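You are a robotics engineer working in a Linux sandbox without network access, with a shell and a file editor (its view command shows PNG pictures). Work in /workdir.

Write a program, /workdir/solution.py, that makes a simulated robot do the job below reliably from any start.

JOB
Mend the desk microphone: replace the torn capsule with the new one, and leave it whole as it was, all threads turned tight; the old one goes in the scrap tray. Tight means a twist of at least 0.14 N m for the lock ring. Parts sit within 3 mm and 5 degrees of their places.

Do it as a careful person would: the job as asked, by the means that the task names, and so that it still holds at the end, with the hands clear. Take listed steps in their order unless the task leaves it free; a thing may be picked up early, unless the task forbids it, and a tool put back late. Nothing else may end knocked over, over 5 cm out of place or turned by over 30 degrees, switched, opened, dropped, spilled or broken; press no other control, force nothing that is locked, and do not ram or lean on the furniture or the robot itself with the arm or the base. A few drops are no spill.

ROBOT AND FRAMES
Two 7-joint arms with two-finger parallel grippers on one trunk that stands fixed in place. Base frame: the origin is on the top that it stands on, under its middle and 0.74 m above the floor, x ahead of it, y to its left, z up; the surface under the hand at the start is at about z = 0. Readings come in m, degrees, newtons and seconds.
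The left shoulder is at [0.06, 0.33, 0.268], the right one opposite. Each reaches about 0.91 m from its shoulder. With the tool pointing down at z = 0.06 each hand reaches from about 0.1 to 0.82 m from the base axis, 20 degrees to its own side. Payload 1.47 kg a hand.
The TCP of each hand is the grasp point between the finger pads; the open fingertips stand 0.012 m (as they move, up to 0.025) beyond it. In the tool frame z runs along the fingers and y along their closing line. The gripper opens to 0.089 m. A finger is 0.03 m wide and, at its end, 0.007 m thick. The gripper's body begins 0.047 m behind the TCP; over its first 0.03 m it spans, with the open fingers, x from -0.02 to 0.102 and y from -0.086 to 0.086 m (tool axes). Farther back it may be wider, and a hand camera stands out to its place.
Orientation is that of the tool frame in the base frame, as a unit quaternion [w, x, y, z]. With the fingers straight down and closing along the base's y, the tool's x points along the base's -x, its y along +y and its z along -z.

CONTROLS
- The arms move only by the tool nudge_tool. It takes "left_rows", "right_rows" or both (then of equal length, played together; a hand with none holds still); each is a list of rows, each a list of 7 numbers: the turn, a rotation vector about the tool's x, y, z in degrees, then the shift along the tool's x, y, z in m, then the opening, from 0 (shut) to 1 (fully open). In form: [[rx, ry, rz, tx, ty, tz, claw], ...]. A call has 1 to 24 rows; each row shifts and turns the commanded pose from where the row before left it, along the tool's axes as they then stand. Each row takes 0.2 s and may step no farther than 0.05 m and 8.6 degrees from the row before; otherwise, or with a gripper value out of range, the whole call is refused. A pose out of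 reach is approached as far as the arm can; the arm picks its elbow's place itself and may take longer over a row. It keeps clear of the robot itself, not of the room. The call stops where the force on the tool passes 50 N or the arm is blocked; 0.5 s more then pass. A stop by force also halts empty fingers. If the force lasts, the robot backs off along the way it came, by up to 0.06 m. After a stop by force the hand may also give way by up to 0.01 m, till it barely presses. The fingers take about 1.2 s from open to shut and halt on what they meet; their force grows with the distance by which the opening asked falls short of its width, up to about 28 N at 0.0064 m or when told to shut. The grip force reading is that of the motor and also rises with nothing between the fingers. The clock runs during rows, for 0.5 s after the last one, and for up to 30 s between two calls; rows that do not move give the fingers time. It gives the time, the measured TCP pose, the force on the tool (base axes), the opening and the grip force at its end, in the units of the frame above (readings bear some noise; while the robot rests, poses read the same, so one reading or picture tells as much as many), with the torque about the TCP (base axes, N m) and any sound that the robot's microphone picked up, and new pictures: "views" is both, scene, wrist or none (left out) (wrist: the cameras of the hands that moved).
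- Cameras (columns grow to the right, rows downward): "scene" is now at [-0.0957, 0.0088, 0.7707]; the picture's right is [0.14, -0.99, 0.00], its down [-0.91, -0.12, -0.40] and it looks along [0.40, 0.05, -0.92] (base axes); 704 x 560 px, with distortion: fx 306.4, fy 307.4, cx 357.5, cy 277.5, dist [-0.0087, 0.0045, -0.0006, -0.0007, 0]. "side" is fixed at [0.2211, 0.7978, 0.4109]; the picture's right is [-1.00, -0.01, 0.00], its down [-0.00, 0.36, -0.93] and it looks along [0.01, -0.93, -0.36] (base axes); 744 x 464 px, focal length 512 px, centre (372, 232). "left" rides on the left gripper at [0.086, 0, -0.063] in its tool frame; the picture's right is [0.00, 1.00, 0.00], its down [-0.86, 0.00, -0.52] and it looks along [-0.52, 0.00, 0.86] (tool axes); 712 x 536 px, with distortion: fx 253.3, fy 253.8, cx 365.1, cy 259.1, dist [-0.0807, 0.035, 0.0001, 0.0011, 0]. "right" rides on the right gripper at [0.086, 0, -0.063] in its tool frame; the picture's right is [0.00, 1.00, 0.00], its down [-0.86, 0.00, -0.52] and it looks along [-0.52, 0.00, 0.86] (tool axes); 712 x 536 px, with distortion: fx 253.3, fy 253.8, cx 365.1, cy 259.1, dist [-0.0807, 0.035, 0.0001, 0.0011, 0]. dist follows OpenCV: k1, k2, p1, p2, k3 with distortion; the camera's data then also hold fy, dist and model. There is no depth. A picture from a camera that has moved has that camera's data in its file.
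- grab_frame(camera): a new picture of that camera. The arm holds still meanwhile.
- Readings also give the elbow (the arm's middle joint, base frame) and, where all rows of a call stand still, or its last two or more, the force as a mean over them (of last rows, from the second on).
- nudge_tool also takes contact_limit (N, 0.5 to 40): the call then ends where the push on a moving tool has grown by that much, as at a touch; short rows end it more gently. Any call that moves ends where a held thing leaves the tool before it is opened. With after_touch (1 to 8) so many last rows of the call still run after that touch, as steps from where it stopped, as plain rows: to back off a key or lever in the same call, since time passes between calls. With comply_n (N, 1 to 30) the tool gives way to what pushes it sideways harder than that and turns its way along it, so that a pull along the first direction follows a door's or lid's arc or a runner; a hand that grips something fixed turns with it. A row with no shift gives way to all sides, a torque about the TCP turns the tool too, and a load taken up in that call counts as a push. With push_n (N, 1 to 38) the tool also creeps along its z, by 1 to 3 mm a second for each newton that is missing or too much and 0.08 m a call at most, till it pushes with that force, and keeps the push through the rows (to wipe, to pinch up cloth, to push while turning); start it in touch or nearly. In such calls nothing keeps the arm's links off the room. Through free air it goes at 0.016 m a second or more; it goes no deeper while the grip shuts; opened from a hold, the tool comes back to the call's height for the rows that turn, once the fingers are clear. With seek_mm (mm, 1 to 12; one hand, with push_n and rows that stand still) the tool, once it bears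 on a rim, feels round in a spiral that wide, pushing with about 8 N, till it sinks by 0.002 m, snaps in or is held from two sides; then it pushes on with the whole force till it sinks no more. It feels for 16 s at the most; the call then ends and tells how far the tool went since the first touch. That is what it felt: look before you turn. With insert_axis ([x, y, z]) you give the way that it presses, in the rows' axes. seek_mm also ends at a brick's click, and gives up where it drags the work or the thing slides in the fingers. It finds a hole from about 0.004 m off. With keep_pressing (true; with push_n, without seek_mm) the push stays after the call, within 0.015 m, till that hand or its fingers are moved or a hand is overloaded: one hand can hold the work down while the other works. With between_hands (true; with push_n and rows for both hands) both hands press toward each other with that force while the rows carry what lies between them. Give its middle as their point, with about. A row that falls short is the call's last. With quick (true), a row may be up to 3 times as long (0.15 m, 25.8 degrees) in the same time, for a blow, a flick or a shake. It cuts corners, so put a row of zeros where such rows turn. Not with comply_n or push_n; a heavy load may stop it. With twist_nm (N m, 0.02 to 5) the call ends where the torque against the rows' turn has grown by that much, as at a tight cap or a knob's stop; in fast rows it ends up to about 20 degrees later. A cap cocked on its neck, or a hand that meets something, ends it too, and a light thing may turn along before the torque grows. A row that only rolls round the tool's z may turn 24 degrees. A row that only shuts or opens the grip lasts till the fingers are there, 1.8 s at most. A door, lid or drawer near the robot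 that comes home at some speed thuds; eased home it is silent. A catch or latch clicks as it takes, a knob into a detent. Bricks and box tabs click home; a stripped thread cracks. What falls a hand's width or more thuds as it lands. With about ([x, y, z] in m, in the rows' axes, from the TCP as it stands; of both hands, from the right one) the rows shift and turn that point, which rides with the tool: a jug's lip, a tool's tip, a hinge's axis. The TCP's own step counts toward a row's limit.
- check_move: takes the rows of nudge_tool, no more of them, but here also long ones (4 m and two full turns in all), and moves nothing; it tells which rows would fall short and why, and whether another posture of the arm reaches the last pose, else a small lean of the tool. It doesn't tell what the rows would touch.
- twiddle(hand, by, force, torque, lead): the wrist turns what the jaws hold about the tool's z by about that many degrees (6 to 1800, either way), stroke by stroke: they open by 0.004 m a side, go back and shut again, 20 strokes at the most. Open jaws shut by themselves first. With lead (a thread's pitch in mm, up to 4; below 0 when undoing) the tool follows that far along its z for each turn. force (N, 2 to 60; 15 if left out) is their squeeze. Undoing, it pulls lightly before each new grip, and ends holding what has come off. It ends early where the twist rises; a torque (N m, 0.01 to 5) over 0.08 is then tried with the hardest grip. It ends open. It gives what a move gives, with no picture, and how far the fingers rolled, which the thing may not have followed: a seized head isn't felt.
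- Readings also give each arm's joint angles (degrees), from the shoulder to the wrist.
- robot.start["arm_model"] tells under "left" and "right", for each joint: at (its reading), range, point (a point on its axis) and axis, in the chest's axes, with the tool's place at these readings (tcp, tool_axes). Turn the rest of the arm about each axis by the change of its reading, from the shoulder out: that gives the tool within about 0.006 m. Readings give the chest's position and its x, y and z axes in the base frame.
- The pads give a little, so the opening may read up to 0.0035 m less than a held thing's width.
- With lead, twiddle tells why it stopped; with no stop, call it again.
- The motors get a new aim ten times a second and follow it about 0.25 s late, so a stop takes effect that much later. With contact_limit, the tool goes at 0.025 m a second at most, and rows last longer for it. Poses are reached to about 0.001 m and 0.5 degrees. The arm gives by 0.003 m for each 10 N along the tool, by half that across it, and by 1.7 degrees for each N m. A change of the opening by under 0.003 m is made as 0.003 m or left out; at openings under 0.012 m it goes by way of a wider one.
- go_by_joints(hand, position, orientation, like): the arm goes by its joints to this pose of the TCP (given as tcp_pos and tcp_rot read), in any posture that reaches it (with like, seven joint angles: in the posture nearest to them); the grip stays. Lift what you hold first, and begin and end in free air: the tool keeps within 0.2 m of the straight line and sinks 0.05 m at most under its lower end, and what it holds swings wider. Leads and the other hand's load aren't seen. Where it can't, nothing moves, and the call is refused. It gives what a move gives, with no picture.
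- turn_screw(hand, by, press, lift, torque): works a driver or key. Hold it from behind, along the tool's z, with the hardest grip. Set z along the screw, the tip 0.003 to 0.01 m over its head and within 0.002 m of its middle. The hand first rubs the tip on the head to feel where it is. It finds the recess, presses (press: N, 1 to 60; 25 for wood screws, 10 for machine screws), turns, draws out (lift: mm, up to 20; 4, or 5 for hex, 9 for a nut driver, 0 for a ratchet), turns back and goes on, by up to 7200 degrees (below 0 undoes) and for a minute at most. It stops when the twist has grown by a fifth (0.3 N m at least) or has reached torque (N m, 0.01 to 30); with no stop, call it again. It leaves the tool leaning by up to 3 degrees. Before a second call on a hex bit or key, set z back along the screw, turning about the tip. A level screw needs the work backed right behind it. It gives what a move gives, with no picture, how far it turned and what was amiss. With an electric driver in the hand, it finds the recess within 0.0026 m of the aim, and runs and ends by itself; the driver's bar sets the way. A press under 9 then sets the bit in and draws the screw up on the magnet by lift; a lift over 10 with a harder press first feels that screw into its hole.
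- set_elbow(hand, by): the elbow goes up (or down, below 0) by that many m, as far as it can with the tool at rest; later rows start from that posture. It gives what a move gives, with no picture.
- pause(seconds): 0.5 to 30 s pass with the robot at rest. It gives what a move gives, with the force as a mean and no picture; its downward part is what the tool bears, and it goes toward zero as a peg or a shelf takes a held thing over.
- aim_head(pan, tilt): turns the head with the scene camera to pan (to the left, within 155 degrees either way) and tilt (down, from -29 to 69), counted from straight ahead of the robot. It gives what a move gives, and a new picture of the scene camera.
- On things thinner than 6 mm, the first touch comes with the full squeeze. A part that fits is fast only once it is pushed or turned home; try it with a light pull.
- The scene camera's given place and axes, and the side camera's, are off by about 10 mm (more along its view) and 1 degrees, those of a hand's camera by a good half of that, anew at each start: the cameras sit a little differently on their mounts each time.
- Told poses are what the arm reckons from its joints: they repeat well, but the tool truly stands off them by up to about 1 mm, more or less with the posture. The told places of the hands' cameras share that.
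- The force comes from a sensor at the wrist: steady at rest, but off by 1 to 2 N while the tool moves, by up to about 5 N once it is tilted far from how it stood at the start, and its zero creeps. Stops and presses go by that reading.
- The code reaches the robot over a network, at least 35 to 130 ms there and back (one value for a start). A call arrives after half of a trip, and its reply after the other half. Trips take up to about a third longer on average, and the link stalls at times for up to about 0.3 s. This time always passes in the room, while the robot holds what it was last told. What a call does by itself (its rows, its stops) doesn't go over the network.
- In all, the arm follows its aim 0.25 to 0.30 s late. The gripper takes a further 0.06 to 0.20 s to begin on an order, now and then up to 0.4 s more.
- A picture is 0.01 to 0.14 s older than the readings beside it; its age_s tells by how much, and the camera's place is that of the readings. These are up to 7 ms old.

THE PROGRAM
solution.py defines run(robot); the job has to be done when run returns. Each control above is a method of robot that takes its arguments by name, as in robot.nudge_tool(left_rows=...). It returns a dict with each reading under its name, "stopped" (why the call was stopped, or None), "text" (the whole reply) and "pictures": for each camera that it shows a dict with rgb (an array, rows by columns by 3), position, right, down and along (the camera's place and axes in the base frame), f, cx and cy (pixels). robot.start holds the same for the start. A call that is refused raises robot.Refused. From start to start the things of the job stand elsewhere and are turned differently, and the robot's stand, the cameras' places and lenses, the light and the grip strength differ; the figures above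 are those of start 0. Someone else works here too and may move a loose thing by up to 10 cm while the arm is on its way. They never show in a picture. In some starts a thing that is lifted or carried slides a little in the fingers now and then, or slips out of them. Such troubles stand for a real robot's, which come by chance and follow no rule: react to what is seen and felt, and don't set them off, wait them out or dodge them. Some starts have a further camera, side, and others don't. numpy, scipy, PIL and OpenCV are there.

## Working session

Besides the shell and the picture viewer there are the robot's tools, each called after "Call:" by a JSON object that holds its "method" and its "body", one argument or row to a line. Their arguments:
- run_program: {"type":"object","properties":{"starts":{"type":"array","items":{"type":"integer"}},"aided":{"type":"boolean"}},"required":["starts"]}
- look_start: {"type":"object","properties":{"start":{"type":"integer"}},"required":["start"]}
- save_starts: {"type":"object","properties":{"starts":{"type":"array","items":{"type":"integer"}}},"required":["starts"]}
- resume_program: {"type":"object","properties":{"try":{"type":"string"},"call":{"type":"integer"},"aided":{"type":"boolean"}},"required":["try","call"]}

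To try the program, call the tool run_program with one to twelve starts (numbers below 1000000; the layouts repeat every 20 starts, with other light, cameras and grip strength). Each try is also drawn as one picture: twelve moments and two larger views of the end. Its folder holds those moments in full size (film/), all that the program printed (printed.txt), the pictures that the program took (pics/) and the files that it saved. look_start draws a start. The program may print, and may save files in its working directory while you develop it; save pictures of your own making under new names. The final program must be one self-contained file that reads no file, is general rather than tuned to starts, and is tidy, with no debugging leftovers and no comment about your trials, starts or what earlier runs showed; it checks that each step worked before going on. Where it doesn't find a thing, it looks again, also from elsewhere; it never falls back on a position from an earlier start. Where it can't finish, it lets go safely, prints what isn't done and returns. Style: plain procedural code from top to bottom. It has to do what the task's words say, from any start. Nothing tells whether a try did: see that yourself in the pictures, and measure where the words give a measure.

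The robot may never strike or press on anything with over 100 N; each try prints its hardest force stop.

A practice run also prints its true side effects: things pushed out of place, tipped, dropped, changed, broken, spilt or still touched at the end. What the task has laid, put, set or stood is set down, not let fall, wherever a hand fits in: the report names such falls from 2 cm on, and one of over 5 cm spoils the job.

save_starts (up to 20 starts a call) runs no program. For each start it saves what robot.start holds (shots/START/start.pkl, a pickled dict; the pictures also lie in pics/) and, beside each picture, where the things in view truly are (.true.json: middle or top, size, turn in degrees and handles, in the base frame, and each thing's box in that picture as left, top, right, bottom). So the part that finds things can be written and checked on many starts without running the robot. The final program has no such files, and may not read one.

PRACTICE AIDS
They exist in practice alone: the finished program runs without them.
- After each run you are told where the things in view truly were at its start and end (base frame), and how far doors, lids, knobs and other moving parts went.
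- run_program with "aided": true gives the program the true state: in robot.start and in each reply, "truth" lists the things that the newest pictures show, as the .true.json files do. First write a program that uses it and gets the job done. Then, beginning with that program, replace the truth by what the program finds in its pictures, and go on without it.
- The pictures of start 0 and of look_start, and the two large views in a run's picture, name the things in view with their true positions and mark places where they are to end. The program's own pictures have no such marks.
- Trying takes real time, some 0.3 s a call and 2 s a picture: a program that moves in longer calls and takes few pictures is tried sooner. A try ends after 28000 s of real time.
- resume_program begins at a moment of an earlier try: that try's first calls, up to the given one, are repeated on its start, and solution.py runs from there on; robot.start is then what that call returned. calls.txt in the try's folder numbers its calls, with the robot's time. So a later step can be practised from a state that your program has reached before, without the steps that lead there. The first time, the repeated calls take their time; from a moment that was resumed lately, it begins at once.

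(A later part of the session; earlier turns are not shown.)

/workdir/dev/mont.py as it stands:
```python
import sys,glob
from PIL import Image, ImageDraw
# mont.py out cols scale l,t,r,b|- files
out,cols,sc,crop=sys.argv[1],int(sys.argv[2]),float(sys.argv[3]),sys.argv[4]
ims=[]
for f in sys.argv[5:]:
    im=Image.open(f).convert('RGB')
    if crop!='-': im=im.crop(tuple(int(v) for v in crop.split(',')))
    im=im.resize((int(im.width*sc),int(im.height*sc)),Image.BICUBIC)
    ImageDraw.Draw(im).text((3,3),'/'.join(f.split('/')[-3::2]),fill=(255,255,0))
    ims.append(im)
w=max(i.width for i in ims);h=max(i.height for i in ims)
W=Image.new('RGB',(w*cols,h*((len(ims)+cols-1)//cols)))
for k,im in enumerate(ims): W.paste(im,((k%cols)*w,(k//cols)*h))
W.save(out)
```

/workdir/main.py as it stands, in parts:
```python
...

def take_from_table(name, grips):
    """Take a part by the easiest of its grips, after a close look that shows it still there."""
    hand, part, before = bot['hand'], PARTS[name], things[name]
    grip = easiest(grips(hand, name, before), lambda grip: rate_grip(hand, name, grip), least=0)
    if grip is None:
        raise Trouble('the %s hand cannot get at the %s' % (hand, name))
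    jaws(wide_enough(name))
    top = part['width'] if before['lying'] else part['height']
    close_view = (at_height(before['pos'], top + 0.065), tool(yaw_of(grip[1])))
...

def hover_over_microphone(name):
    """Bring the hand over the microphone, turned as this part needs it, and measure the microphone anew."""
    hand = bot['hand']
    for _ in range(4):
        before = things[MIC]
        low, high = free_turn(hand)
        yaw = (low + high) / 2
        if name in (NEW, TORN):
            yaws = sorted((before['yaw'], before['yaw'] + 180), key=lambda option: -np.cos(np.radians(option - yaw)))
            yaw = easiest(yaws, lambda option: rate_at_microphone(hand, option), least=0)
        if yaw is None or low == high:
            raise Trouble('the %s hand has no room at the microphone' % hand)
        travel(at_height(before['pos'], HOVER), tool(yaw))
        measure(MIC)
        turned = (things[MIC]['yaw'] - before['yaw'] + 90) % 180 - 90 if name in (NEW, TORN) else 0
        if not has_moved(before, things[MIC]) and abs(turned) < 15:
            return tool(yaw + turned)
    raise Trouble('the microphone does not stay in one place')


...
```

```bash
cd /workdir; sed -e 's/take_from_table/tft/; s/hover_over_microphone/hom/; s/the force on the tool changed by as much as was asked.*the c/force/' runs/025_start0/printed.txt | cut -c1-170 | sed -n 10,290p | grep -v 'grip_ring>\(jaws\|roll\|move\)' | sed 's/  */ /g'
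```

```text
6 [14] l choose_fitter>use>rest>swing p=[ 0.1937 -0.0375 0.9009] y=110 F=[0.1, -1.3, 0.7] Tz=0.05 op=0.0889 
7 [17] r travel>swing p=[0.2061 0.066 0.2146] y=115 F=[0.0, 0.0, -0.1] Tz=0.0 op=0.0889 
 TRUTH microphone body ([0.206, 0.066, 0.053], 'yaw', -37.0, 'tilt', 0, [0.0, 0.106])
9 [19] r travel>swing p=[0.2056 0.0661 0.2151] y=-178 F=[-0.1, -0.2, -0.3] Tz=0.0 op=0.0889 
 TRUTH microphone body ([0.206, 0.066, 0.053], 'yaw', -37.0, 'tilt', 0, [0.0, 0.106])
11 [21] r travel>swing p=[0.2057 0.0661 0.2148] y=-110 F=[0.0, -0.2, 0.0] Tz=0.0 op=0.0889 
 TRUTH microphone body ([0.206, 0.066, 0.053], 'yaw', -37.0, 'tilt', 0, [0.0, 0.106])
13 [24] r travel>swing p=[0.2058 0.0661 0.2146] y=-43 F=[-0.1, -0.1, 0.0] Tz=0.0 op=0.0889 
 TRUTH microphone body ([0.206, 0.066, 0.053], 'yaw', -37.0, 'tilt', 0, [0.0, 0.106])
15 [26] r travel>swing p=[0.2058 0.0661 0.2146] y=25 F=[-0.1, -0.3, -0.1] Tz=-0.01 op=0.0889 
 TRUTH microphone body ([0.206, 0.066, 0.053], 'yaw', -37.0, 'tilt', 0, [0.0, 0.106])
17 [30] r use>rest>travel>swing p=[ 0.2942 -0.2207 0.6015] y=-155 F=[-0.1, -0.1, -0.1] Tz=-0.01 op=0.0889 
18 [32] l make_ready>use>rest>swing p=[0.2943 0.22 0.6009] y=155 F=[-0.3, 0.2, 0.4] Tz=0.0 op=0.0889 
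19 [34] r make_ready>use>rest>swing p=[0.1932 0.0387 0.9001] y=-110 F=[0.4, -1.9, -1.1] Tz=0.17 op=0.0889 
20 [36] l make_ready>tft>jaws p=[0.2943 0.22 0.601 ] y=155 F=[-0.2, 0.0, 0.4] Tz=0.0 op=0.0519 
21 [39] l make_ready>tft>travel>swing p=[ 0.2641 -0.2775 0.094 ] y=79 F=[-0.1, -0.1, 0.2] Tz=0.0 op=0.0519 
 TRUTH new capsule ([0.264, -0.273, 0.007], 'yaw', -11.0, 'tilt', 92, [-0.001, 0.014])
23 [41] l make_ready>tft>move p=[ 0.2618 -0.279 0.0545] y=79 F=[0.0, -0.3, 0.5] Tz=-0.01 op=0.0519 
24 [42] l make_ready>tft>move contact_limit=4 p=[ 0.2633 -0.277 0.0266] y=79 F=[-0.1, -0.1, 0.4] Tz=0.0 op=0.0519 
25 [44] l make_ready>tft>close_on>jaws p=[ 0.2634 -0.2773 0.0269] y=79 F=[-0.3, 0.7, 2.6] Tz=0.0 op=0.0279 
26 [46] l make_ready>tft>move p=[ 0.2622 -0.2772 0.0757] y=79 F=[0.0, -0.2, -0.4] Tz=0.0 op=0.0279 
27 [49] l set_aside>put_down>travel>swing p=[ 0.1692 -0.1792 0.0863] y=152 F=[-0.2, -0.3, 0.0] Tz=0.0 op=0.0279 
28 [50] l make_ready>set_aside>put_down>move p=[ 0.1701 -0.1804 0.0474] y=152 F=[0.1, -0.5, 0.2] Tz=-0.01 op=0.0279 
29 [52] l make_ready>set_aside>put_down>move contact_limit=2 p=[ 0.1698 -0.1794 0.0268] y=152 F=[-0.2, 0.1, 0.7] Tz=0.01 op=0.0279 STOP force 
30 [54] l make_ready>set_aside>put_down>jaws p=[ 0.1687 -0.1796 0.028 ] y=152 F=[0.0, 0.0, 0.2] Tz=0.01 op=0.0517 
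31 [55] l set_aside>put_down>rise>move p=[ 0.1698 -0.179 0.1029] y=152 F=[-0.3, 0.0, 0.3] Tz=0.0 op=0.0517 
32 [57] l make_ready>look_from_above>travel>swing p=[ 0.1694 -0.1802 0.2146] y=102 F=[0.0, -0.1, 0.2] Tz=0.01 op=0.0517 
 TRUTH new capsule ([0.166, -0.177, 0.007], 'yaw', 62.0, 'tilt', 92, [-0.001, 0.014])
34 [58] l make_ready>tft>jaws p=[ 0.1697 -0.1803 0.2146] y=102 F=[-0.1, -0.1, 0.3] Tz=0.01 op=0.0517 
35 [61] l make_ready>tft>travel>swing p=[ 0.1705 -0.1793 0.0928] y=-28 F=[0.0, 0.1, 0.2] Tz=0.0 op=0.0517 
 TRUTH new capsule ([0.166, -0.177, 0.007], 'yaw', 62.0, 'tilt', 92, [-0.001, 0.014])
37 [63] l make_ready>tft>travel>swing p=[ 0.1802 -0.1852 0.0982] y=-28 F=[0.0, -0.3, -0.3] Tz=-0.05 op=0.0517 
38 [64] l make_ready>tft>move p=[ 0.1809 -0.1843 0.0555] y=-28 F=[-0.3, -0.4, -0.1] Tz=-0.07 op=0.0517 
39 [66] l make_ready>tft>move contact_limit=4 p=[ 0.1808 -0.1846 0.0284] y=-28 F=[-0.2, -0.1, 0.1] Tz=-0.04 op=0.0517 
40 [68] l make_ready>tft>close_on>jaws p=[ 0.1808 -0.1846 0.028 ] y=-28 F=[-0.3, -0.4, -0.2] Tz=-0.09 op=0.0279 
41 [69] l make_ready>tft>move p=[ 0.1806 -0.1851 0.0777] y=-28 F=[-0.1, -0.3, -0.9] Tz=-0.05 op=0.0279 
42 [74] l set_aside>put_down>travel>swing p=[ 0.2067 -0.1105 0.0959] y=108 F=[-0.1, -0.2, -0.2] Tz=-0.03 op=0.0279 
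43 [75] l make_ready>set_aside>put_down>move p=[ 0.2067 -0.112 0.0559] y=109 F=[-0.3, 0.0, -0.1] Tz=-0.03 op=0.0279 
44 [77] l make_ready>set_aside>put_down>move contact_limit=2 p=[ 0.2063 -0.1097 0.0356] y=109 F=[-0.2, 0.1, -0.3] Tz=-0.02 op=0.0279 STOP force 
45 [78] l make_ready>set_aside>put_down>jaws p=[ 0.2068 -0.1102 0.0357] y=108 F=[-0.2, 0.0, -0.3] Tz=-0.02 op=0.0517 
46 [79] l set_aside>put_down>rise>move p=[ 0.2071 -0.1107 0.1036] y=108 F=[0.0, 0.3, 0.4] Tz=0.01 op=0.0517 
47 [81] l make_ready>look_from_above>travel>swing p=[ 0.2003 -0.089 0.2158] y=109 F=[-0.7, 0.7, 0.8] Tz=0.01 op=0.0517 
 TRUTH new capsule ([0.2, -0.09, 0.019], 'yaw', -162.0, 'tilt', 0, [0.0, 0.038])
49 [84] l use>rest>travel>swing p=[0.294 0.2214 0.6012] y=155 F=[-0.1, 0.3, 0.4] Tz=0.01 op=0.0517 
50 [86] r choose_fitter>use>rest>swing p=[ 0.2945 -0.2207 0.6009] y=-155 F=[-0.2, -0.3, 0.4] Tz=-0.02 op=0.0889 
51 [88] l choose_fitter>use>rest>swing p=[ 0.1944 -0.0382 0.9004] y=110 F=[0.0, -0.9, 1.4] Tz=0.05 op=0.0517 
52 [89] r remove>take_off>reach_for>jaws p=[ 0.2946 -0.2208 0.6006] y=-155 F=[0.0, -0.2, 0.2] Tz=-0.02 op=0.0748 
53 [91] r reach_for>hom>travel>swing p=[0.2058 0.0663 0.2145] y=-110 F=[-0.2, -0.2, 0.2] Tz=-0.01 op=0.0748 
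 TRUTH microphone body ([0.206, 0.066, 0.053], 'yaw', -37.0, 'tilt', 0, [0.0, 0.106])
55 [92] r remove>take_off>reach_for>move p=[0.2061 0.0654 0.1807] y=-110 F=[-0.3, 0.0, 0.0] Tz=-0.02 op=0.0748 
56 [96] r remove>take_off>reach_for>move contact_limit=4 p=[0.2061 0.0658 0.1066] y=-111 F=[-0.2, 0.1, 0.1] Tz=-0.01 op=0.0748 
60 [101] r unscrew>grip_ring>close_on>jaws p=[0.2059 0.0654 0.1068] y=115 F=[-0.3, -0.1, 0.3] Tz=-0.03 op=0.0568 
61 [104] r remove>take_off>unscrew>roll p=[0.2055 0.0661 0.1074] y=-4 F=[0.7, 1.5, 0.0] Tz=0.03 op=0.0568 
62 [106] r remove>take_off>unscrew>holds_fast contact_limit=2.5 p=[0.2055 0.0661 0.1074] y=-5 F=[-0.1, -0.2, 0.0] Tz=0.03 op=0.0568 STOP force 
66 [113] r unscrew>grip_ring>close_on>jaws p=[0.2059 0.0656 0.1083] y=115 F=[-0.4, -1.0, 2.7] Tz=-0.01 op=0.0568 
67 [116] r remove>take_off>unscrew>roll p=[0.2054 0.066 0.1087] y=-5 F=[-1.9, 3.0, 0.1] Tz=-0.04 op=0.0568 
68 [118] r remove>take_off>unscrew>holds_fast contact_limit=2.5 p=[0.2054 0.066 0.1087] y=-5 F=[-0.2, 0.9, 0.4] Tz=0.02 op=0.0568 STOP force 
72 [125] r unscrew>grip_ring>close_on>jaws p=[0.2058 0.0664 0.1092] y=115 F=[0.3, -0.3, 0.3] Tz=-0.01 op=0.0563 
73 [128] r remove>take_off>unscrew>roll p=[0.206 0.0663 0.1097] y=-5 F=[-0.4, 0.4, -0.4] Tz=-0.03 op=0.0563 
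74 [129] r remove>take_off>unscrew>holds_fast contact_limit=2.5 p=[0.206 0.0663 0.1097] y=-5 F=[-0.2, -0.5, 0.0] Tz=0.01 op=0.0563 STOP force 
78 [136] r unscrew>grip_ring>close_on>jaws p=[0.206 0.0659 0.1101] y=115 F=[-0.4, 0.0, 0.4] Tz=-0.01 op=0.0563 
79 [139] r remove>take_off>unscrew>roll p=[0.2055 0.0664 0.1111] y=-5 F=[-3.5, -1.7, 1.4] Tz=-0.05 op=0.0563 
80 [140] r remove>take_off>unscrew>holds_fast contact_limit=2.5 p=[0.2055 0.0663 0.1111] y=-5 F=[-0.9, 0.1, -0.2] Tz=0.02 op=0.0563 STOP force 
84 [147] r unscrew>grip_ring>close_on>jaws p=[0.2059 0.0662 0.1118] y=115 F=[-0.6, -1.3, 2.7] Tz=-0.02 op=0.0568 
85 [150] r remove>take_off>unscrew>roll p=[0.206 0.0664 0.1123] y=-5 F=[0.0, 0.0, 0.3] Tz=-0.02 op=0.0568 
86 [153] r remove>take_off>unscrew>holds_fast contact_limit=2.5 p=[0.2057 0.0663 0.1172] y=-5 F=[-0.1, -0.1, -0.4] Tz=-0.01 op=0.0568 
87 [158] r remove>take_off>move contact_limit=10 p=[0.2058 0.0656 0.2149] y=-5 F=[-0.1, 0.0, -0.5] Tz=-0.01 op=0.0568 
88 [160] r set_aside>put_down>travel>swing p=[0.147 0.1196 0.2113] y=-74 F=[-0.2, -0.1, -0.1] Tz=-0.03 op=0.0568 
89 [162] r set_aside>put_down>travel>swing p=[0.0803 0.1504 0.0905] y=-142 F=[0.0, 0.1, -0.2] Tz=0.0 op=0.0568 
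90 [163] r remove>set_aside>put_down>move p=[0.0803 0.15 0.0493] y=-142 F=[-0.1, 0.0, 0.0] Tz=-0.02 op=0.0561 
91 [165] r remove>set_aside>put_down>move contact_limit=2 p=[0.0793 0.1498 0.0326] y=-142 F=[-0.1, -0.3, 0.8] Tz=-0.01 op=0.0561 STOP force 
92 [166] r remove>set_aside>put_down>jaws p=[0.0793 0.1499 0.0325] y=-142 F=[0.0, 0.0, 0.2] Tz=-0.01 op=0.0803 
93 [167] r set_aside>put_down>rise>move p=[0.0795 0.1486 0.0805] y=-142 F=[-0.1, -0.2, -0.4] Tz=-0.01 op=0.0803 
94 [169] r remove>take_off>reach_for>jaws p=[0.0796 0.1496 0.0813] y=-142 F=[-0.1, 0.0, 0.0] Tz=-0.01 op=0.0625 
95 [170] r reach_for>hom>travel>swing p=[0.1502 0.1177 0.2013] y=-126 F=[-0.2, 0.0, 0.0] Tz=-0.01 op=0.0625 
96 [171] r reach_for>hom>travel>swing p=[0.2065 0.0662 0.2149] y=-110 F=[0.2, 0.2, 0.2] Tz=-0.01 op=0.0625 
 TRUTH microphone body ([0.206, 0.066, 0.053], 'yaw', -37.0, 'tilt', 0, [0.0, 0.106])
98 [172] r remove>take_off>reach_for>move p=[0.2058 0.0661 0.1805] y=-111 F=[-0.1, 0.1, 0.4] Tz=-0.01 op=0.0625 
99 [175] r remove>take_off>reach_for>move contact_limit=4 p=[0.2058 0.0658 0.1294] y=-110 F=[0.0, -0.1, 0.1] Tz=-0.02 op=0.0625 
100 [177] r remove>take_off>close_on>jaws p=[0.2058 0.0656 0.1293] y=-110 F=[0.3, -0.2, 0.4] Tz=-0.02 op=0.0436 
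101 [181] r remove>take_off>move contact_limit=10 p=[0.2063 0.0658 0.2154] y=-110 F=[0.1, 0.3, -0.5] Tz=-0.02 op=0.0436 
102 [183] r set_aside>put_down>travel>swing p=[ 0.2731 -0.0391 0.2098] y=-76 F=[0.0, 0.2, -0.5] Tz=-0.01 op=0.0431 
103 [185] r set_aside>put_down>travel>swing p=[ 0.2895 -0.1497 0.104 ] y=-42 F=[-0.1, 0.0, -0.2] Tz=-0.01 op=0.0431 
104 [186] r remove>set_aside>put_down>move p=[ 0.2907 -0.1501 0.0641] y=-42 F=[0.1, -0.1, -0.2] Tz=0.0 op=0.0431 
105 [187] r remove>set_aside>put_down>move contact_limit=2 p=[ 0.2906 -0.1496 0.0436] y=-42 F=[0.1, -0.1, 0.3] Tz=-0.01 op=0.0431 STOP force 
106 [189] r remove>set_aside>put_down>jaws p=[ 0.2906 -0.1496 0.0436] y=-42 F=[0.1, 0.1, -0.1] Tz=-0.02 op=0.0675 
107 [190] r set_aside>put_down>rise>move p=[ 0.2902 -0.1497 0.1306] y=-42 F=[0.0, 0.3, -0.2] Tz=0.01 op=0.0675 
108 [191] r remove>take_off>reach_for>jaws p=[ 0.2905 -0.1497 0.1314] y=-42 F=[0.1, 0.1, -0.2] Tz=-0.01 op=0.0557 
109 [194] r reach_for>hom>travel>swing p=[0.2056 0.066 0.2154] y=-110 F=[0.1, 0.1, -0.1] Tz=0.0 op=0.0557 
 TRUTH microphone body ([0.206, 0.066, 0.053], 'yaw', -37.0, 'tilt', 0, [0.0, 0.106])
111 [195] r remove>take_off>reach_for>move p=[0.2065 0.0657 0.1793] y=-110 F=[0.1, 0.6, 0.0] Tz=-0.01 op=0.0557 
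112 [198] r remove>take_off>reach_for>move contact_limit=4 p=[0.206 0.0663 0.1284] y=-110 F=[-0.1, 0.0, -0.1] Tz=-0.01 op=0.0557 
113 [199] r remove>take_off>close_on>jaws p=[0.2053 0.0665 0.1288] y=-110 F=[0.6, 0.0, 0.2] Tz=-0.01 op=0.0372 
114 [203] r remove>take_off>move contact_limit=10 p=[0.2062 0.0661 0.2149] y=-110 F=[0.1, -0.1, -0.2] Tz=-0.02 op=0.0372 
115 [206] r set_aside>put_down>travel>swing p=[ 0.3368 -0.0922 0.2045] y=-140 F=[0.0, 0.2, -0.2] Tz=0.01 op=0.0372 
116 [208] r set_aside>put_down>travel>swing p=[ 0.3497 -0.2701 0.096 ] y=-168 F=[0.1, 0.3, -0.1] Tz=0.0 op=0.0372 
117 [209] r remove>set_aside>put_down>move p=[ 0.351 -0.27 0.0557] y=-168 F=[-0.3, 0.0, 0.3] Tz=-0.02 op=0.0372 
118 [210] r remove>set_aside>put_down>move contact_limit=2 p=[ 0.35 -0.2696 0.0367] y=-168 F=[-0.1, 0.2, 0.5] Tz=0.0 op=0.0372 STOP force 
119 [212] r remove>set_aside>put_down>jaws p=[ 0.35 -0.2697 0.0367] y=-168 F=[0.1, 0.1, 0.1] Tz=0.0 op=0.0612 
120 [213] r set_aside>put_down>rise>move p=[ 0.3501 -0.2699 0.1154] y=-168 F=[-0.1, -0.2, 0.1] Tz=0.0 op=0.0612 
121 [214] r remove>take_off>reach_for>jaws p=[ 0.3499 -0.2699 0.1151] y=-168 F=[-0.1, 0.1, -0.1] Tz=0.01 op=0.046 
122 [217] r reach_for>hom>travel>swing p=[0.206 0.0667 0.2149] y=-37 F=[-0.5, 0.3, -0.3] Tz=-0.01 op=0.046 
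 TRUTH microphone body ([0.206, 0.066, 0.053], 'yaw', -37.0, 'tilt', 0, [0.0, 0.106])
124 [218] r remove>take_off>reach_for>move p=[0.2055 0.0656 0.1796] y=-37 F=[0.0, 0.1, 0.0] Tz=0.0 op=0.046 
125 [220] r remove>take_off>reach_for>move contact_limit=4 p=[0.2061 0.0656 0.1356] y=-37 F=[-0.1, 0.2, 0.1] Tz=-0.01 op=0.046 
126 [222] r remove>take_off>close_on>jaws p=[0.2062 0.0656 0.1357] y=-37 F=[0.2, 0.2, 0.2] Tz=-0.01 op=0.0121 
127 [226] r remove>take_off contact_limit=21 p=[0.2066 0.0663 0.1552] y=-37 F=[-0.1, 0.1, -0.4] Tz=-0.01 op=0.0121 heard: pop 
128 [229] r remove>take_off>move contact_limit=10 p=[0.2065 0.0661 0.2155] y=-37 F=[0.1, 0.2, -0.4] Tz=-0.01 op=0.0121 
129 [232] r scrap>look_from_above>travel>swing p=[0.2249 0.2801 0.2144] y=-105 F=[0.1, -0.1, -0.5] Tz=-0.01 op=0.0121 
 TRUTH scrap tray ([0.225, 0.28, 0.013], 'yaw', -90.0, 'tilt', 0, [0.0, 0.025])
 HELD torn capsule centre in tool [-0.1791 0.1373 19.3992] tilt 0 yaw-hand 0
131 [233] r scrap>put_down>travel>swing p=[0.2252 0.2799 0.0992] y=-105 F=[-0.1, 0.0, -0.2] Tz=-0.01 op=0.0121 
132 [235] r scrap>put_down>move p=[0.225 0.2804 0.0622] y=-105 F=[-0.1, 0.0, -0.2] Tz=-0.01 op=0.0121 
133 [236] r scrap>put_down>move contact_limit=2 p=[0.2257 0.281 0.0417] y=-105 F=[-0.1, 0.3, 0.3] Tz=0.0 op=0.0121 STOP force 
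134 [239] r scrap>put_down>jaws p=[0.225 0.2795 0.0403] y=-105 F=[-0.2, 0.3, 0.2] Tz=-0.02 op=0.0361 
135 [240] r scrap>put_down>rise>move p=[0.2245 0.279 0.1019] y=-105 F=[0.0, -0.1, -0.4] Tz=-0.01 op=0.0361 
136 [241] r fit>tft>jaws p=[0.2247 0.2792 0.1025] y=-105 F=[-0.2, 0.2, 0.0] Tz=0.01 op=0.0519 
137 [243] r fit>tft>travel>swing p=[0.2032 0.0112 0.2261] y=-133 F=[0.1, 0.3, -0.2] Tz=-0.01 op=0.0519 
138 [245] r fit>tft>travel>swing p=[ 0.2 -0.0902 0.1027] y=-162 F=[0.0, 0.2, 0.1] Tz=0.01 op=0.0519 
 TRUTH new capsule ([0.2, -0.09, 0.019], 'yaw', -162.0, 'tilt', 0, [0.0, 0.038])
140 [246] r fit>tft>move p=[ 0.2004 -0.0898 0.0683] y=-162 F=[0.2, 0.0, 0.4] Tz=0.0 op=0.0519 
141 [247] r fit>tft>move contact_limit=4 p=[ 0.1993 -0.0903 0.0356] y=-162 F=[0.0, -0.2, -0.2] Tz=-0.02 op=0.0519 
142 [249] r fit>tft>close_on>jaws p=[ 0.1996 -0.0904 0.0364] y=-162 F=[-0.7, -0.4, 1.5] Tz=-0.01 op=0.0121 
143 [250] r fit>tft>move p=[ 0.2002 -0.0896 0.0871] y=-162 F=[0.1, 0.2, -0.3] Tz=-0.02 op=0.0121 
144 [252] r put_on>hom>travel>swing p=[ 0.1685 -0.0984 0.2303] y=-99 F=[0.0, 0.0, -0.5] Tz=-0.01 op=0.0121 
145 [254] r put_on>hom>travel>swing p=[0.206 0.0658 0.2148] y=-37 F=[-0.1, -0.2, -0.4] Tz=0.0 op=0.0121 
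 TRUTH microphone body ([0.205, 0.064, 0.053], 'yaw', -37.0, 'tilt', 0, [0.0, 0.106])
 HELD new capsule centre in tool [ 0.9082 -0.4749 17.7997] tilt 0 yaw-hand 0
147 [255] r fit>put_on>move p=[0.2058 0.0642 0.205 ] y=-37 F=[0.0, 0.2, -0.2] Tz=-0.01 op=0.0121 
148 [259] r fit>put_on>move contact_limit=2 p=[0.2055 0.0638 0.1357] y=-37 F=[0.2, -0.4, 0.8] Tz=-0.01 op=0.0121 STOP force 
149 [262] r fit>put_on>press_home push_n=12 comply_n=2 p=[0.206 0.0643 0.1356] y=-37 F=[-0.5, -0.6, 12.0] Tz=-0.01 op=0.0121 
150 [265] r fit>put_on>press_home push_n=20 comply_n=2 p=[0.2058 0.0641 0.1355] y=-37 F=[0.0, -0.3, 19.5] Tz=-0.01 op=0.0121 
151 [268] r fit>put_on>press_home push_n=28 comply_n=2 p=[0.2059 0.0635 0.1347] y=-37 F=[0.3, -1.3, 27.8] Tz=0.03 op=0.0121 heard: snap 
152 [270] r fit>put_on>press_home push_n=1 comply_n=1 p=[0.2059 0.0635 0.1348] y=-37 F=[0.0, 3.6, -0.3] Tz=-0.03 op=0.0121 
153 [271] r fit>put_on>press_home>holds_fast contact_limit=2.5 p=[0.2059 0.0635 0.1348] y=-37 F=[0.1, 0.8, 0.5] Tz=-0.01 op=0.0121 STOP force 
154 [273] r fit>put_on>jaws p=[0.2059 0.0635 0.1348] y=-37 F=[0.2, 0.1, 0.3] Tz=-0.01 op=0.046 
155 [274] r fit>rise>move p=[0.2053 0.063 0.2142] y=-37 F=[0.1, 0.0, -0.4] Tz=0.0 op=0.046 
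156 [275] r fit>tft>jaws p=[0.2055 0.0633 0.2143] y=-37 F=[0.0, -0.1, -0.1] Tz=-0.01 op=0.0607 
157 [277] r fit>tft>travel>swing p=[ 0.3493 -0.2705 0.115 ] y=-168 F=[0.1, 0.2, -0.1] Tz=-0.01 op=0.0607 
 TRUTH pop screen ([0.349, -0.27, 0.025], 'yaw', -94.0, 'tilt', 0, [0.0, 0.05])
159 [278] r fit>tft>move p=[ 0.3493 -0.27 0.0658] y=-168 F=[-0.1, 0.1, 0.2] Tz=-0.02 op=0.0607 
160 [280] r fit>tft>move contact_limit=4 p=[ 0.3489 -0.2693 0.0364] y=-169 F=[0.1, 0.0, 0.0] Tz=0.01 op=0.0607 
161 [282] r fit>tft>close_on>jaws p=[ 0.3489 -0.2693 0.0365] y=-169 F=[0.0, 0.1, 0.2] Tz=0.01 op=0.0372 
162 [283] r fit>tft>move p=[ 0.349 -0.2703 0.086 ] y=-169 F=[0.1, -0.2, 0.0] Tz=-0.02 op=0.0372 
163 [284] r put_on>hom>travel>swing p=[ 0.2595 -0.1574 0.2281] y=-139 F=[0.2, 0.0, -0.3] Tz=-0.02 op=0.0372 
164 [286] r put_on>hom>travel>swing p=[0.2055 0.0633 0.2148] y=-110 F=[0.0, 0.1, 0.0] Tz=0.0 op=0.0372 
 TRUTH microphone body ([0.205, 0.064, 0.053], 'yaw', -37.0, 'tilt', 0, [0.0, 0.106])
 HELD pop screen centre in tool [-0.1266 0.5597 11.8005] tilt 0 yaw-hand 74
166 [288] r fit>put_on>move p=[0.2042 0.0648 0.2056] y=-110 F=[0.0, -0.1, 0.1] Tz=-0.01 op=0.0372 
167 [292] r fit>put_on>move contact_limit=2 p=[0.2045 0.0647 0.1333] y=-110 F=[0.2, 0.0, 0.2] Tz=0.0 op=0.0372 STOP force 
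168 [301] r fit>put_on push_n=7 seek_mm=4 p=[0.2059 0.0635 0.1288] y=-111 F=[-0.2, -0.1, 0.8] Tz=-0.01 op=0.0367 STOP it sank and bears again, or is held from two sides; 
169 [302] r fit>put_on>jaws p=[0.2059 0.0635 0.1287] y=-111 F=[-0.2, 0.1, 0.0] Tz=-0.01 op=0.0548 
170 [303] r fit>rise>move p=[0.2059 0.0631 0.215 ] y=-111 F=[0.1, -0.1, -0.4] Tz=-0.02 op=0.0548 
171 [304] r fit>tft>jaws p=[0.2061 0.0634 0.2151] y=-111 F=[0.2, 0.1, -0.1] Tz=-0.02 op=0.068 
172 [307] r fit>tft>travel>swing p=[ 0.2898 -0.1497 0.131 ] y=-112 F=[0.1, 0.2, -0.1] Tz=-0.01 op=0.068 
 TRUTH mesh grille ([0.29, -0.15, 0.033], 'yaw', 35.0, 'tilt', 0, [0.0, 0.066])
174 [309] r fit>tft>move p=[ 0.2899 -0.1498 0.0743] y=-112 F=[0.0, 0.1, 0.2] Tz=-0.01 op=0.068 
175 [310] r fit>tft>move contact_limit=4 p=[ 0.2902 -0.1504 0.0438] y=-112 F=[0.0, -0.1, 0.1] Tz=0.0 op=0.068 
176 [313] r fit>tft>close_on>jaws p=[ 0.2901 -0.1506 0.0436] y=-112 F=[0.0, 0.0, 0.4] Tz=0.0 op=0.0431 
177 [314] r fit>tft>move p=[ 0.2896 -0.15 0.0941] y=-112 F=[0.2, 0.3, -0.8] Tz=-0.01 op=0.0431 
178 [315] r put_on>hom>travel>swing p=[ 0.213 -0.1187 0.2337] y=-111 F=[0.1, 0.1, -0.3] Tz=-0.02 op=0.0431 
179 [317] r put_on>hom>travel>swing p=[0.2046 0.064 0.2146] y=-110 F=[-0.1, -0.2, -0.7] Tz=-0.02 op=0.0431 
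 TRUTH microphone body ([0.205, 0.064, 0.053], 'yaw', -37.0, 'tilt', 0, [0.0, 0.106])
 HELD mesh grille centre in tool [ 1.0588 0.0556 15.6012] tilt 2 yaw-hand 146
181 [318] r fit>put_on>move p=[0.2059 0.0633 0.205 ] y=-110 F=[-0.2, 0.1, -0.2] Tz=-0.01 op=0.0431 
182 [321] r fit>put_on>move contact_limit=2 p=[0.2052 0.0632 0.1349] y=-110 F=[0.1, -0.3, 0.8] Tz=-0.01 op=0.0431 STOP force 
183 [339] r fit>put_on push_n=7 seek_mm=4 p=[0.2043 0.0628 0.1339] y=-112 F=[2.4, -2.2, 8.0] Tz=0.03 op=0.0431 
184 [356] r fit>put_on push_n=7 seek_mm=4 p=[0.2048 0.0621 0.134 ] y=-116 F=[-2.2, 1.5, 5.7] Tz=-0.04 op=0.0431 
185 [372] r fit>put_on push_n=7 seek_mm=4 p=[0.2058 0.062 0.1341] y=-113 F=[-6.1, 7.2, 4.7] Tz=0.02 op=0.0431 
186 [389] r fit>put_on push_n=7 seek_mm=4 p=[0.2055 0.0644 0.1334] y=-116 F=[-7.0, -5.4, 10.0] Tz=-0.07 op=0.0431 
Could not put the grille back yet: the mesh grille does not go onto its seat.
187 [390] r recover>rise>move p=[0.2085 0.0642 0.2115] y=-116 F=[-0.2, 0.0, -0.3] Tz=-0.03 op=0.0431 
188 [391] r put_on>hom>travel>swing p=[0.2049 0.064 0.2149] y=-110 F=[0.0, 0.1, -0.5] Tz=-0.01 op=0.0431 
 TRUTH microphone body ([0.205, 0.064, 0.053], 'yaw', -37.0, 'tilt', 0, [0.0, 0.106])
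 HELD mesh grille centre in tool [ 0.0667 0.1522 14.8994] tilt 1 yaw-hand 146
190 [392] r fit>put_on>move p=[0.2053 0.0634 0.2053] y=-110 F=[0.0, 0.1, -0.3] Tz=0.0 op=0.0431 
191 [396] r fit>put_on>move contact_limit=2 p=[0.2052 0.063 0.1334] y=-110 F=[-0.5, -0.4, 0.6] Tz=-0.01 op=0.0431 STOP force 
192 [413] r fit>put_on push_n=7 seek_mm=4 p=[0.2054 0.0626 0.1331] y=-112 F=[-1.2, 2.5, 4.6] Tz=0.01 op=0.0431 
193 [418] r fit>put_on push_n=7 seek_mm=4 p=[0.2043 0.0642 0.1331] y=-112 F=[-0.2, -0.3, 0.7] Tz=0.0 op=0.0431 STOP it sank and bears again, or is held from two sides; th
194 [436] r fit>put_on push_n=7 seek_mm=4 p=[0.2058 0.063 0.1327] y=-113 F=[-8.0, 1.7, 4.7] Tz=0.05 op=0.0431 
195 [452] r fit>put_on push_n=7 seek_mm=4 p=[0.2039 0.0626 0.133 ] y=-117 F=[-0.4, 1.7, 5.0] Tz=-0.04 op=0.0431 
Could not put the grille back yet: the mesh grille does not go onto its seat.
196 [454] r recover>rise>move p=[0.2032 0.0614 0.2121] y=-117 F=[0.1, 0.4, -0.7] Tz=-0.03 op=0.0431 
197 [455] r put_on>hom>travel>swing p=[0.2051 0.0645 0.215 ] y=-110 F=[-0.4, 0.0, -0.5] Tz=-0.01 op=0.0431 
 TRUTH microphone body ([0.205, 0.064, 0.053], 'yaw', -37.0, 'tilt', 0, [0.0, 0.106])
 HELD mesh grille centre in tool [ 0.4405 -0.2315 13.0005] tilt 3 yaw-hand 146
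199 [456] r fit>put_on>move p=[0.2052 0.0625 0.2052] y=-110 F=[-0.2, -0.3, -0.5] Tz=-0.01 op=0.0431 
200 [458] r fit>put_on>move contact_limit=2 p=[0.2057 0.0639 0.1657] y=-110 F=[0.1, 0.1, -0.3] Tz=0.0 op=0.0431 STOP force 
201 [463] r fit>put_on push_n=7 seek_mm=4 p=[0.2053 0.0641 0.1327] y=-110 F=[0.0, -0.4, 0.9] Tz=-0.02 op=0.0431 STOP it sank and bears again, or is held from two sides; t
202 [473] r fit>put_on push_n=7 seek_mm=4 p=[0.2057 0.0631 0.1324] y=-111 F=[-0.1, -0.6, 1.3] Tz=-0.03 op=0.0431 STOP it sank and bears again, or is held from two sides; 
203 [490] r fit>put_on push_n=7 seek_mm=4 p=[0.205 0.0629 0.1319] y=-110 F=[-1.1, 0.4, 6.9] Tz=-0.02 op=0.0431 
204 [496] r fit>put_on push_n=7 seek_mm=4 p=[0.2059 0.0638 0.1319] y=-111 F=[0.1, -0.4, 0.9] Tz=-0.02 op=0.0431 STOP it sank and bears again, or is held from two sides; t
Could not put the grille back yet: the mesh grille does not go onto its seat.
205 [498] r recover>rise>move p=[0.2052 0.0637 0.2148] y=-111 F=[-0.1, -0.1, -0.7] Tz=-0.01 op=0.0431 
206 [499] r put_on>hom>travel>swing p=[0.2046 0.0638 0.2149] y=-110 F=[-0.1, -0.1, -0.6] Tz=-0.02 op=0.0431 
 TRUTH microphone body ([0.205, 0.064, 0.053], 'yaw', -37.0, 'tilt', 0, [0.0, 0.106])
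 HELD mesh grille centre in tool [ 0.3042 0.2921 12.9009] tilt 1 yaw-hand 146
208 [500] r fit>put_on>move p=[0.2052 0.0632 0.2048] y=-110 F=[-0.2, -0.1, -0.2] Tz=-0.01 op=0.0431 
209 [504] r fit>put_on>move contact_limit=2 p=[0.2051 0.0631 0.1317] y=-110 F=[-0.5, -0.2, 1.3] Tz=-0.01 op=0.0431 STOP force 
210 [521] r fit>put_on push_n=7 seek_mm=4 p=[0.2041 0.0623 0.132 ] y=-110 F=[2.8, 12.3, 4.8] Tz=-0.01 op=0.0431 
211 [538] r fit>put_on push_n=7 seek_mm=4 p=[0.2045 0.0639 0.1313] y=-109 F=[0.3, 2.4, 5.2] Tz=-0.03 op=0.0431 
212 [539] r fit>put_on>jaws p=[0.2044 0.0639 0.1312] y=-109 F=[-0.2, 0.0, -0.2] Tz=-0.01 op=0.0625 
213 [540] r fit>rise>move p=[0.2047 0.0622 0.2117] y=-109 F=[-0.4, -0.1, -0.2] Tz=-0.02 op=0.0625 
214 [542] r fit>tft>jaws p=[0.2047 0.0626 0.2117] y=-109 F=[-0.3, -0.1, -0.2] Tz=-0.02 op=0.0812 
215 [544] r fit>tft>travel>swing p=[0.1638 0.1949 0.1497] y=-116 F=[-0.2, 0.0, 0.0] Tz=-0.02 op=0.0812 
216 [546] r fit>tft>travel>swing p=[0.0808 0.1501 0.0814] y=-122 F=[-0.2, -0.1, -0.1] Tz=-0.02 op=0.0812 
 TRUTH lock ring ([0.079, 0.149, 0.008], 'yaw', -62.0, 'tilt', 0, [0.0, 0.016])
218 [547] r fit>tft>move p=[0.0785 0.149 0.0457] y=-122 F=[-0.3, -0.2, -0.1] Tz=-0.01 op=0.0812 
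219 [548] r fit>tft>move contact_limit=4 p=[0.0795 0.1495 0.0297] y=-122 F=[-0.3, 0.0, 0.3] Tz=-0.01 op=0.0812 
220 [550] r fit>tft>close_on>jaws p=[0.0795 0.149 0.03 ] y=-122 F=[-0.2, -0.1, 0.3] Tz=0.0 op=0.0563 
221 [551] r fit>tft>move p=[0.0781 0.1482 0.0796] y=-122 F=[-0.3, 0.0, -0.8] Tz=-0.02 op=0.0563 
222 [553] r put_on>hom>travel>swing p=[0.1306 0.0186 0.2304] y=-116 F=[0.0, -0.1, -0.3] Tz=-0.02 op=0.0563 
223 [554] r put_on>hom>travel>swing p=[0.2053 0.0645 0.2153] y=-110 F=[-0.4, -0.2, -0.1] Tz=-0.02 op=0.0563 
 TRUTH microphone body ([0.205, 0.064, 0.053], 'yaw', -37.0, 'tilt', 0, [0.0, 0.106])
 HELD lock ring centre in tool [-0.4999 -0.0563 22.3019] tilt 0 yaw-hand 60
225 [555] r fit>put_on>move p=[0.2056 0.064 0.2049] y=-110 F=[0.1, -0.1, -0.2] Tz=-0.01 op=0.0563 
226 [560] r fit>put_on>move contact_limit=2 p=[0.2053 0.0646 0.11 ] y=-110 F=[-0.2, -0.3, 0.6] Tz=0.0 op=0.0563 STOP force 
227 [561] r fit>put_on>jaws p=[0.2053 0.0646 0.11 ] y=-110 F=[-0.3, -0.2, -0.1] Tz=-0.01 op=0.0748 
231 [567] r tighten>grip_ring>close_on>jaws p=[0.2053 0.0644 0.1103] y=25 F=[-0.2, 2.7, 0.0] Tz=-0.01 op=0.0563 
232 [572] r fit>tighten>roll twist_nm=0.12 p=[0.2053 0.0643 0.1096] y=145 F=[0.2, 3.0, 0.1] Tz=0.02 op=0.0563 
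233 [574] r fit>tighten>roll twist_nm=0.12 p=[0.2052 0.0643 0.1095] y=115 F=[0.2, 3.9, 0.2] Tz=0.01 op=0.0563 
237 [581] r tighten>grip_ring>close_on>jaws p=[0.2049 0.0641 0.1103] y=24 F=[-0.1, -0.1, 0.1] Tz=-0.01 op=0.0563 
238 [588] r fit>tighten>roll twist_nm=0.12 p=[0.2053 0.064 0.1098] y=145 F=[-0.2, -0.3, 0.3] Tz=-0.02 op=0.0563 
239 [589] r fit>tighten>roll twist_nm=0.12 p=[0.2052 0.0641 0.1098] y=115 F=[-0.3, -0.3, 0.3] Tz=-0.03 op=0.0563 
243 [596] r tighten>grip_ring>close_on>jaws p=[0.2051 0.0643 0.1103] y=24 F=[-0.2, 0.0, 0.4] Tz=-0.01 op=0.0563 
244 [602] r fit>tighten>roll twist_nm=0.12 p=[0.2052 0.0643 0.1098] y=144 F=[0.0, -0.4, 0.1] Tz=-0.03 op=0.0563 
245 [603] r fit>tighten>roll twist_nm=0.12 p=[0.2052 0.0643 0.1097] y=115 F=[-0.1, -0.5, 0.3] Tz=-0.04 op=0.0563 
249 [610] r tighten>grip_ring>close_on>jaws p=[0.2051 0.0641 0.1107] y=24 F=[-0.6, -1.2, 2.5] Tz=-0.01 op=0.0563 
250 [616] r fit>tighten>roll twist_nm=0.12 p=[0.2054 0.0641 0.1101] y=144 F=[-0.4, -0.4, 0.2] Tz=0.02 op=0.0563 
251 [617] r fit>tighten>roll twist_nm=0.12 p=[0.2053 0.064 0.11 ] y=128 F=[-0.3, 0.0, 0.0] Tz=-0.17 op=0.0563 STOP the torque grew by the amount asked; the commanded po
255 [624] r tighten>grip_ring>close_on>jaws p=[0.2051 0.064 0.1098] y=25 F=[-0.3, -0.2, 0.1] Tz=-0.01 op=0.0568 
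256 [625] r fit>tighten>roll p=[0.2051 0.064 0.1098] y=23 F=[0.1, -0.3, 0.2] Tz=0.16 op=0.0568 
257 [626] r fit>tighten>roll p=[0.2051 0.064 0.1098] y=21 F=[-0.1, -0.2, 0.2] Tz=0.17 op=0.0568 
258 [626] r fit>tighten>roll p=[0.2051 0.064 0.1098] y=19 F=[-0.1, -0.2, 0.3] Tz=0.21 op=0.0568 
259 [628] r fit>tighten>jaws p=[0.2051 0.064 0.1098] y=19 F=[-0.2, -0.2, 0.1] Tz=-0.01 op=0.0744 
260 [629] r fit>rise>move p=[0.2051 0.064 0.2159] y=19 F=[0.0, 0.0, -0.4] Tz=0.0 op=0.0744 
261 [632] r rest>travel>swing p=[ 0.2947 -0.2207 0.6009] y=-155 F=[0.1, 0.1, -0.1] Tz=-0.01 op=0.0744 
The microphone is mended.
END calls 261 clock 632.3 cpu 6
```

View /workdir/runs/025_start0/film.png

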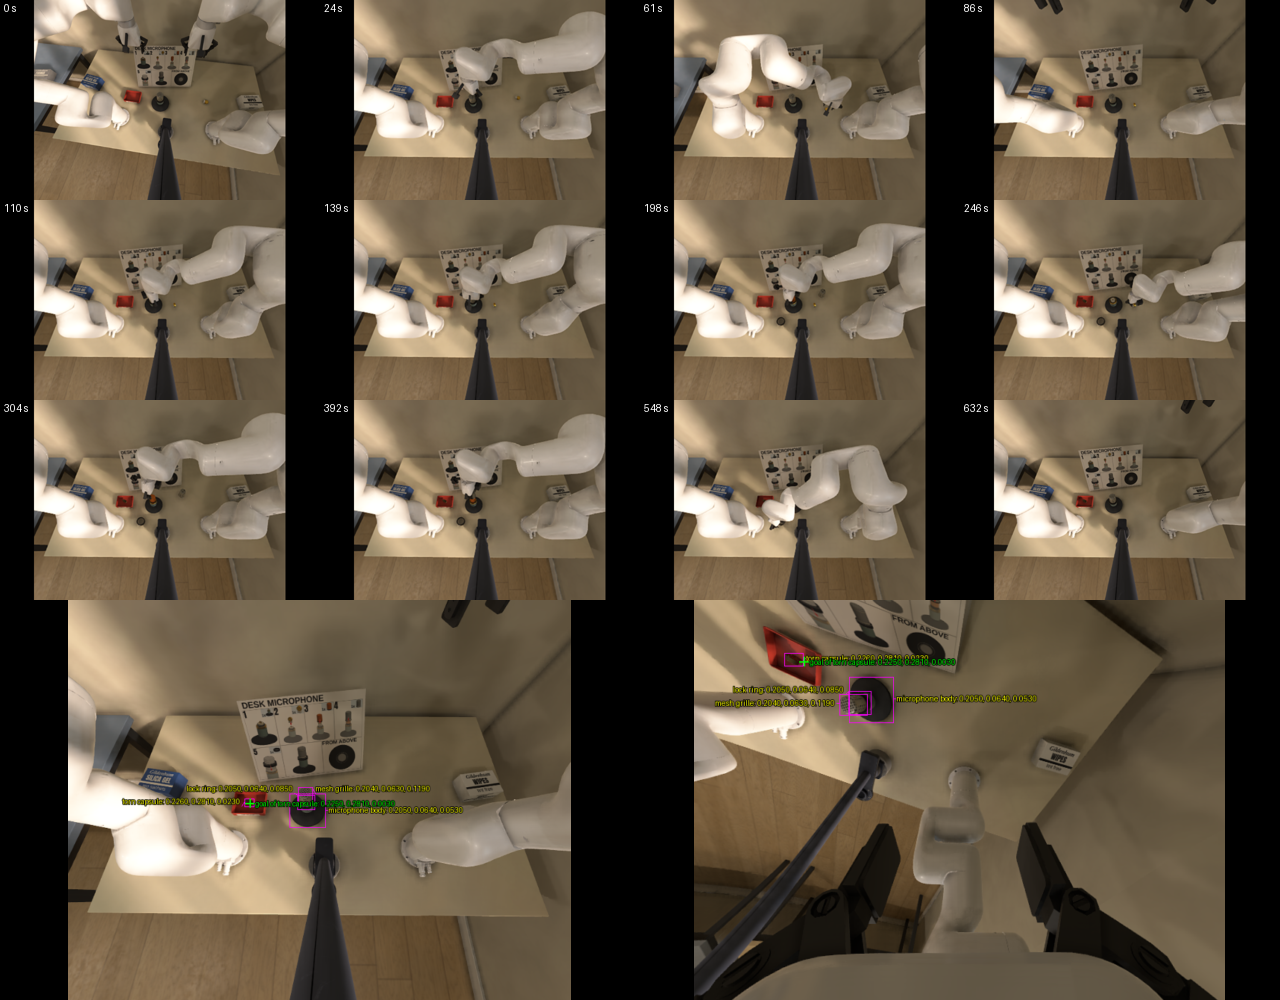

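```bash
cd /workdir
ls runs/025_start0/pics/*.png | tr '\n' ' '; P=runs/025_start0/pics; python3 dev/mont.py my/a.png 3 0.8 - $P/009_right.png $P/013_right.png $P/023_left.png $P/034_left.png $P/049_left.png $P/112_right.png $P/124_right.png $P/131_right.png $P/140_right.png 2>&1 | tail -1
```

```text
runs/025_start0/pics/000_left.png runs/025_start0/pics/000_right.png runs/025_start0/pics/000_scene.png runs/025_start0/pics/000_side.png runs/025_start0/pics/006_scene.png runs/025_start0/pics/010_right.png runs/025_start0/pics/012_right.png runs/025_start0/pics/014_right.png runs/025_start0/pics/017_right.png runs/025_start0/pics/019_right.png runs/025_start0/pics/027_left.png runs/025_start0/pics/041_left.png runs/025_start0/pics/045_left.png runs/025_start0/pics/060_left.png runs/025_start0/pics/068_right.png runs/025_start0/pics/121_right.png runs/025_start0/pics/136_right.png runs/025_start0/pics/151_right.png runs/025_start0/pics/159_right.png runs/025_start0/pics/169_right.png runs/025_start0/pics/177_right.png runs/025_start0/pics/191_right.png runs/025_start0/pics/198_right.png runs/025_start0/pics/208_right.png runs/025_start0/pics/215_right.png runs/025_start0/pics/227_right.png runs/025_start0/pics/239_right.png runs/025_start0/pics/250_right.png runs/025_start0/pics/261_right.png runs/025_start0/pics/269_right.png FileNotFoundError: [Errno 2] No such file or directory: 'runs/025_start0/pics/009_right.png'
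```

```bash
cd /workdir && cat > dev/data.py <<'E'
import glob, pickle, cv2, os, numpy as np
def load(run):
    metas = sorted(glob.glob(f'{run}/meta_*.pkl'), key=lambda f: int(f.split('_')[-2]))
    pics = [f for f in sorted(glob.glob(f'{run}/pics/*.png'), key=lambda f: int(os.path.basename(f).split('_')[0])) if not os.path.basename(f).startswith('000')]
    out = []
    for a, b in zip(metas, pics):
        d = pickle.load(open(a, 'rb')); assert d['cam'] in b, (a, b)
        d['file'] = b; d['pic']['rgb'] = cv2.imread(b)[:, :, ::-1].copy()
        d['T'] = {t['name']: {'centre': t.get('top'), 'tilt': 0, **t} for t in d['truth'] or []}
        out.append(d)
    return out
E
P=runs/025_start0/pics; python3 dev/mont.py my/a.png 3 0.85 - $P/010_right.png $P/014_right.png $P/027_left.png $P/041_left.png $P/060_left.png $P/136_right.png $P/151_right.png $P/159_right.png $P/169_right.png;  python3 dev/mont.py my/b.png 3 0.85 - $P/177_right.png $P/191_right.png $P/198_right.png $P/208_right.png $P/215_right.png $P/261_right.png $P/269_right.png $P/121_right.png $P/045_left.png
```

```text
(no output)
```

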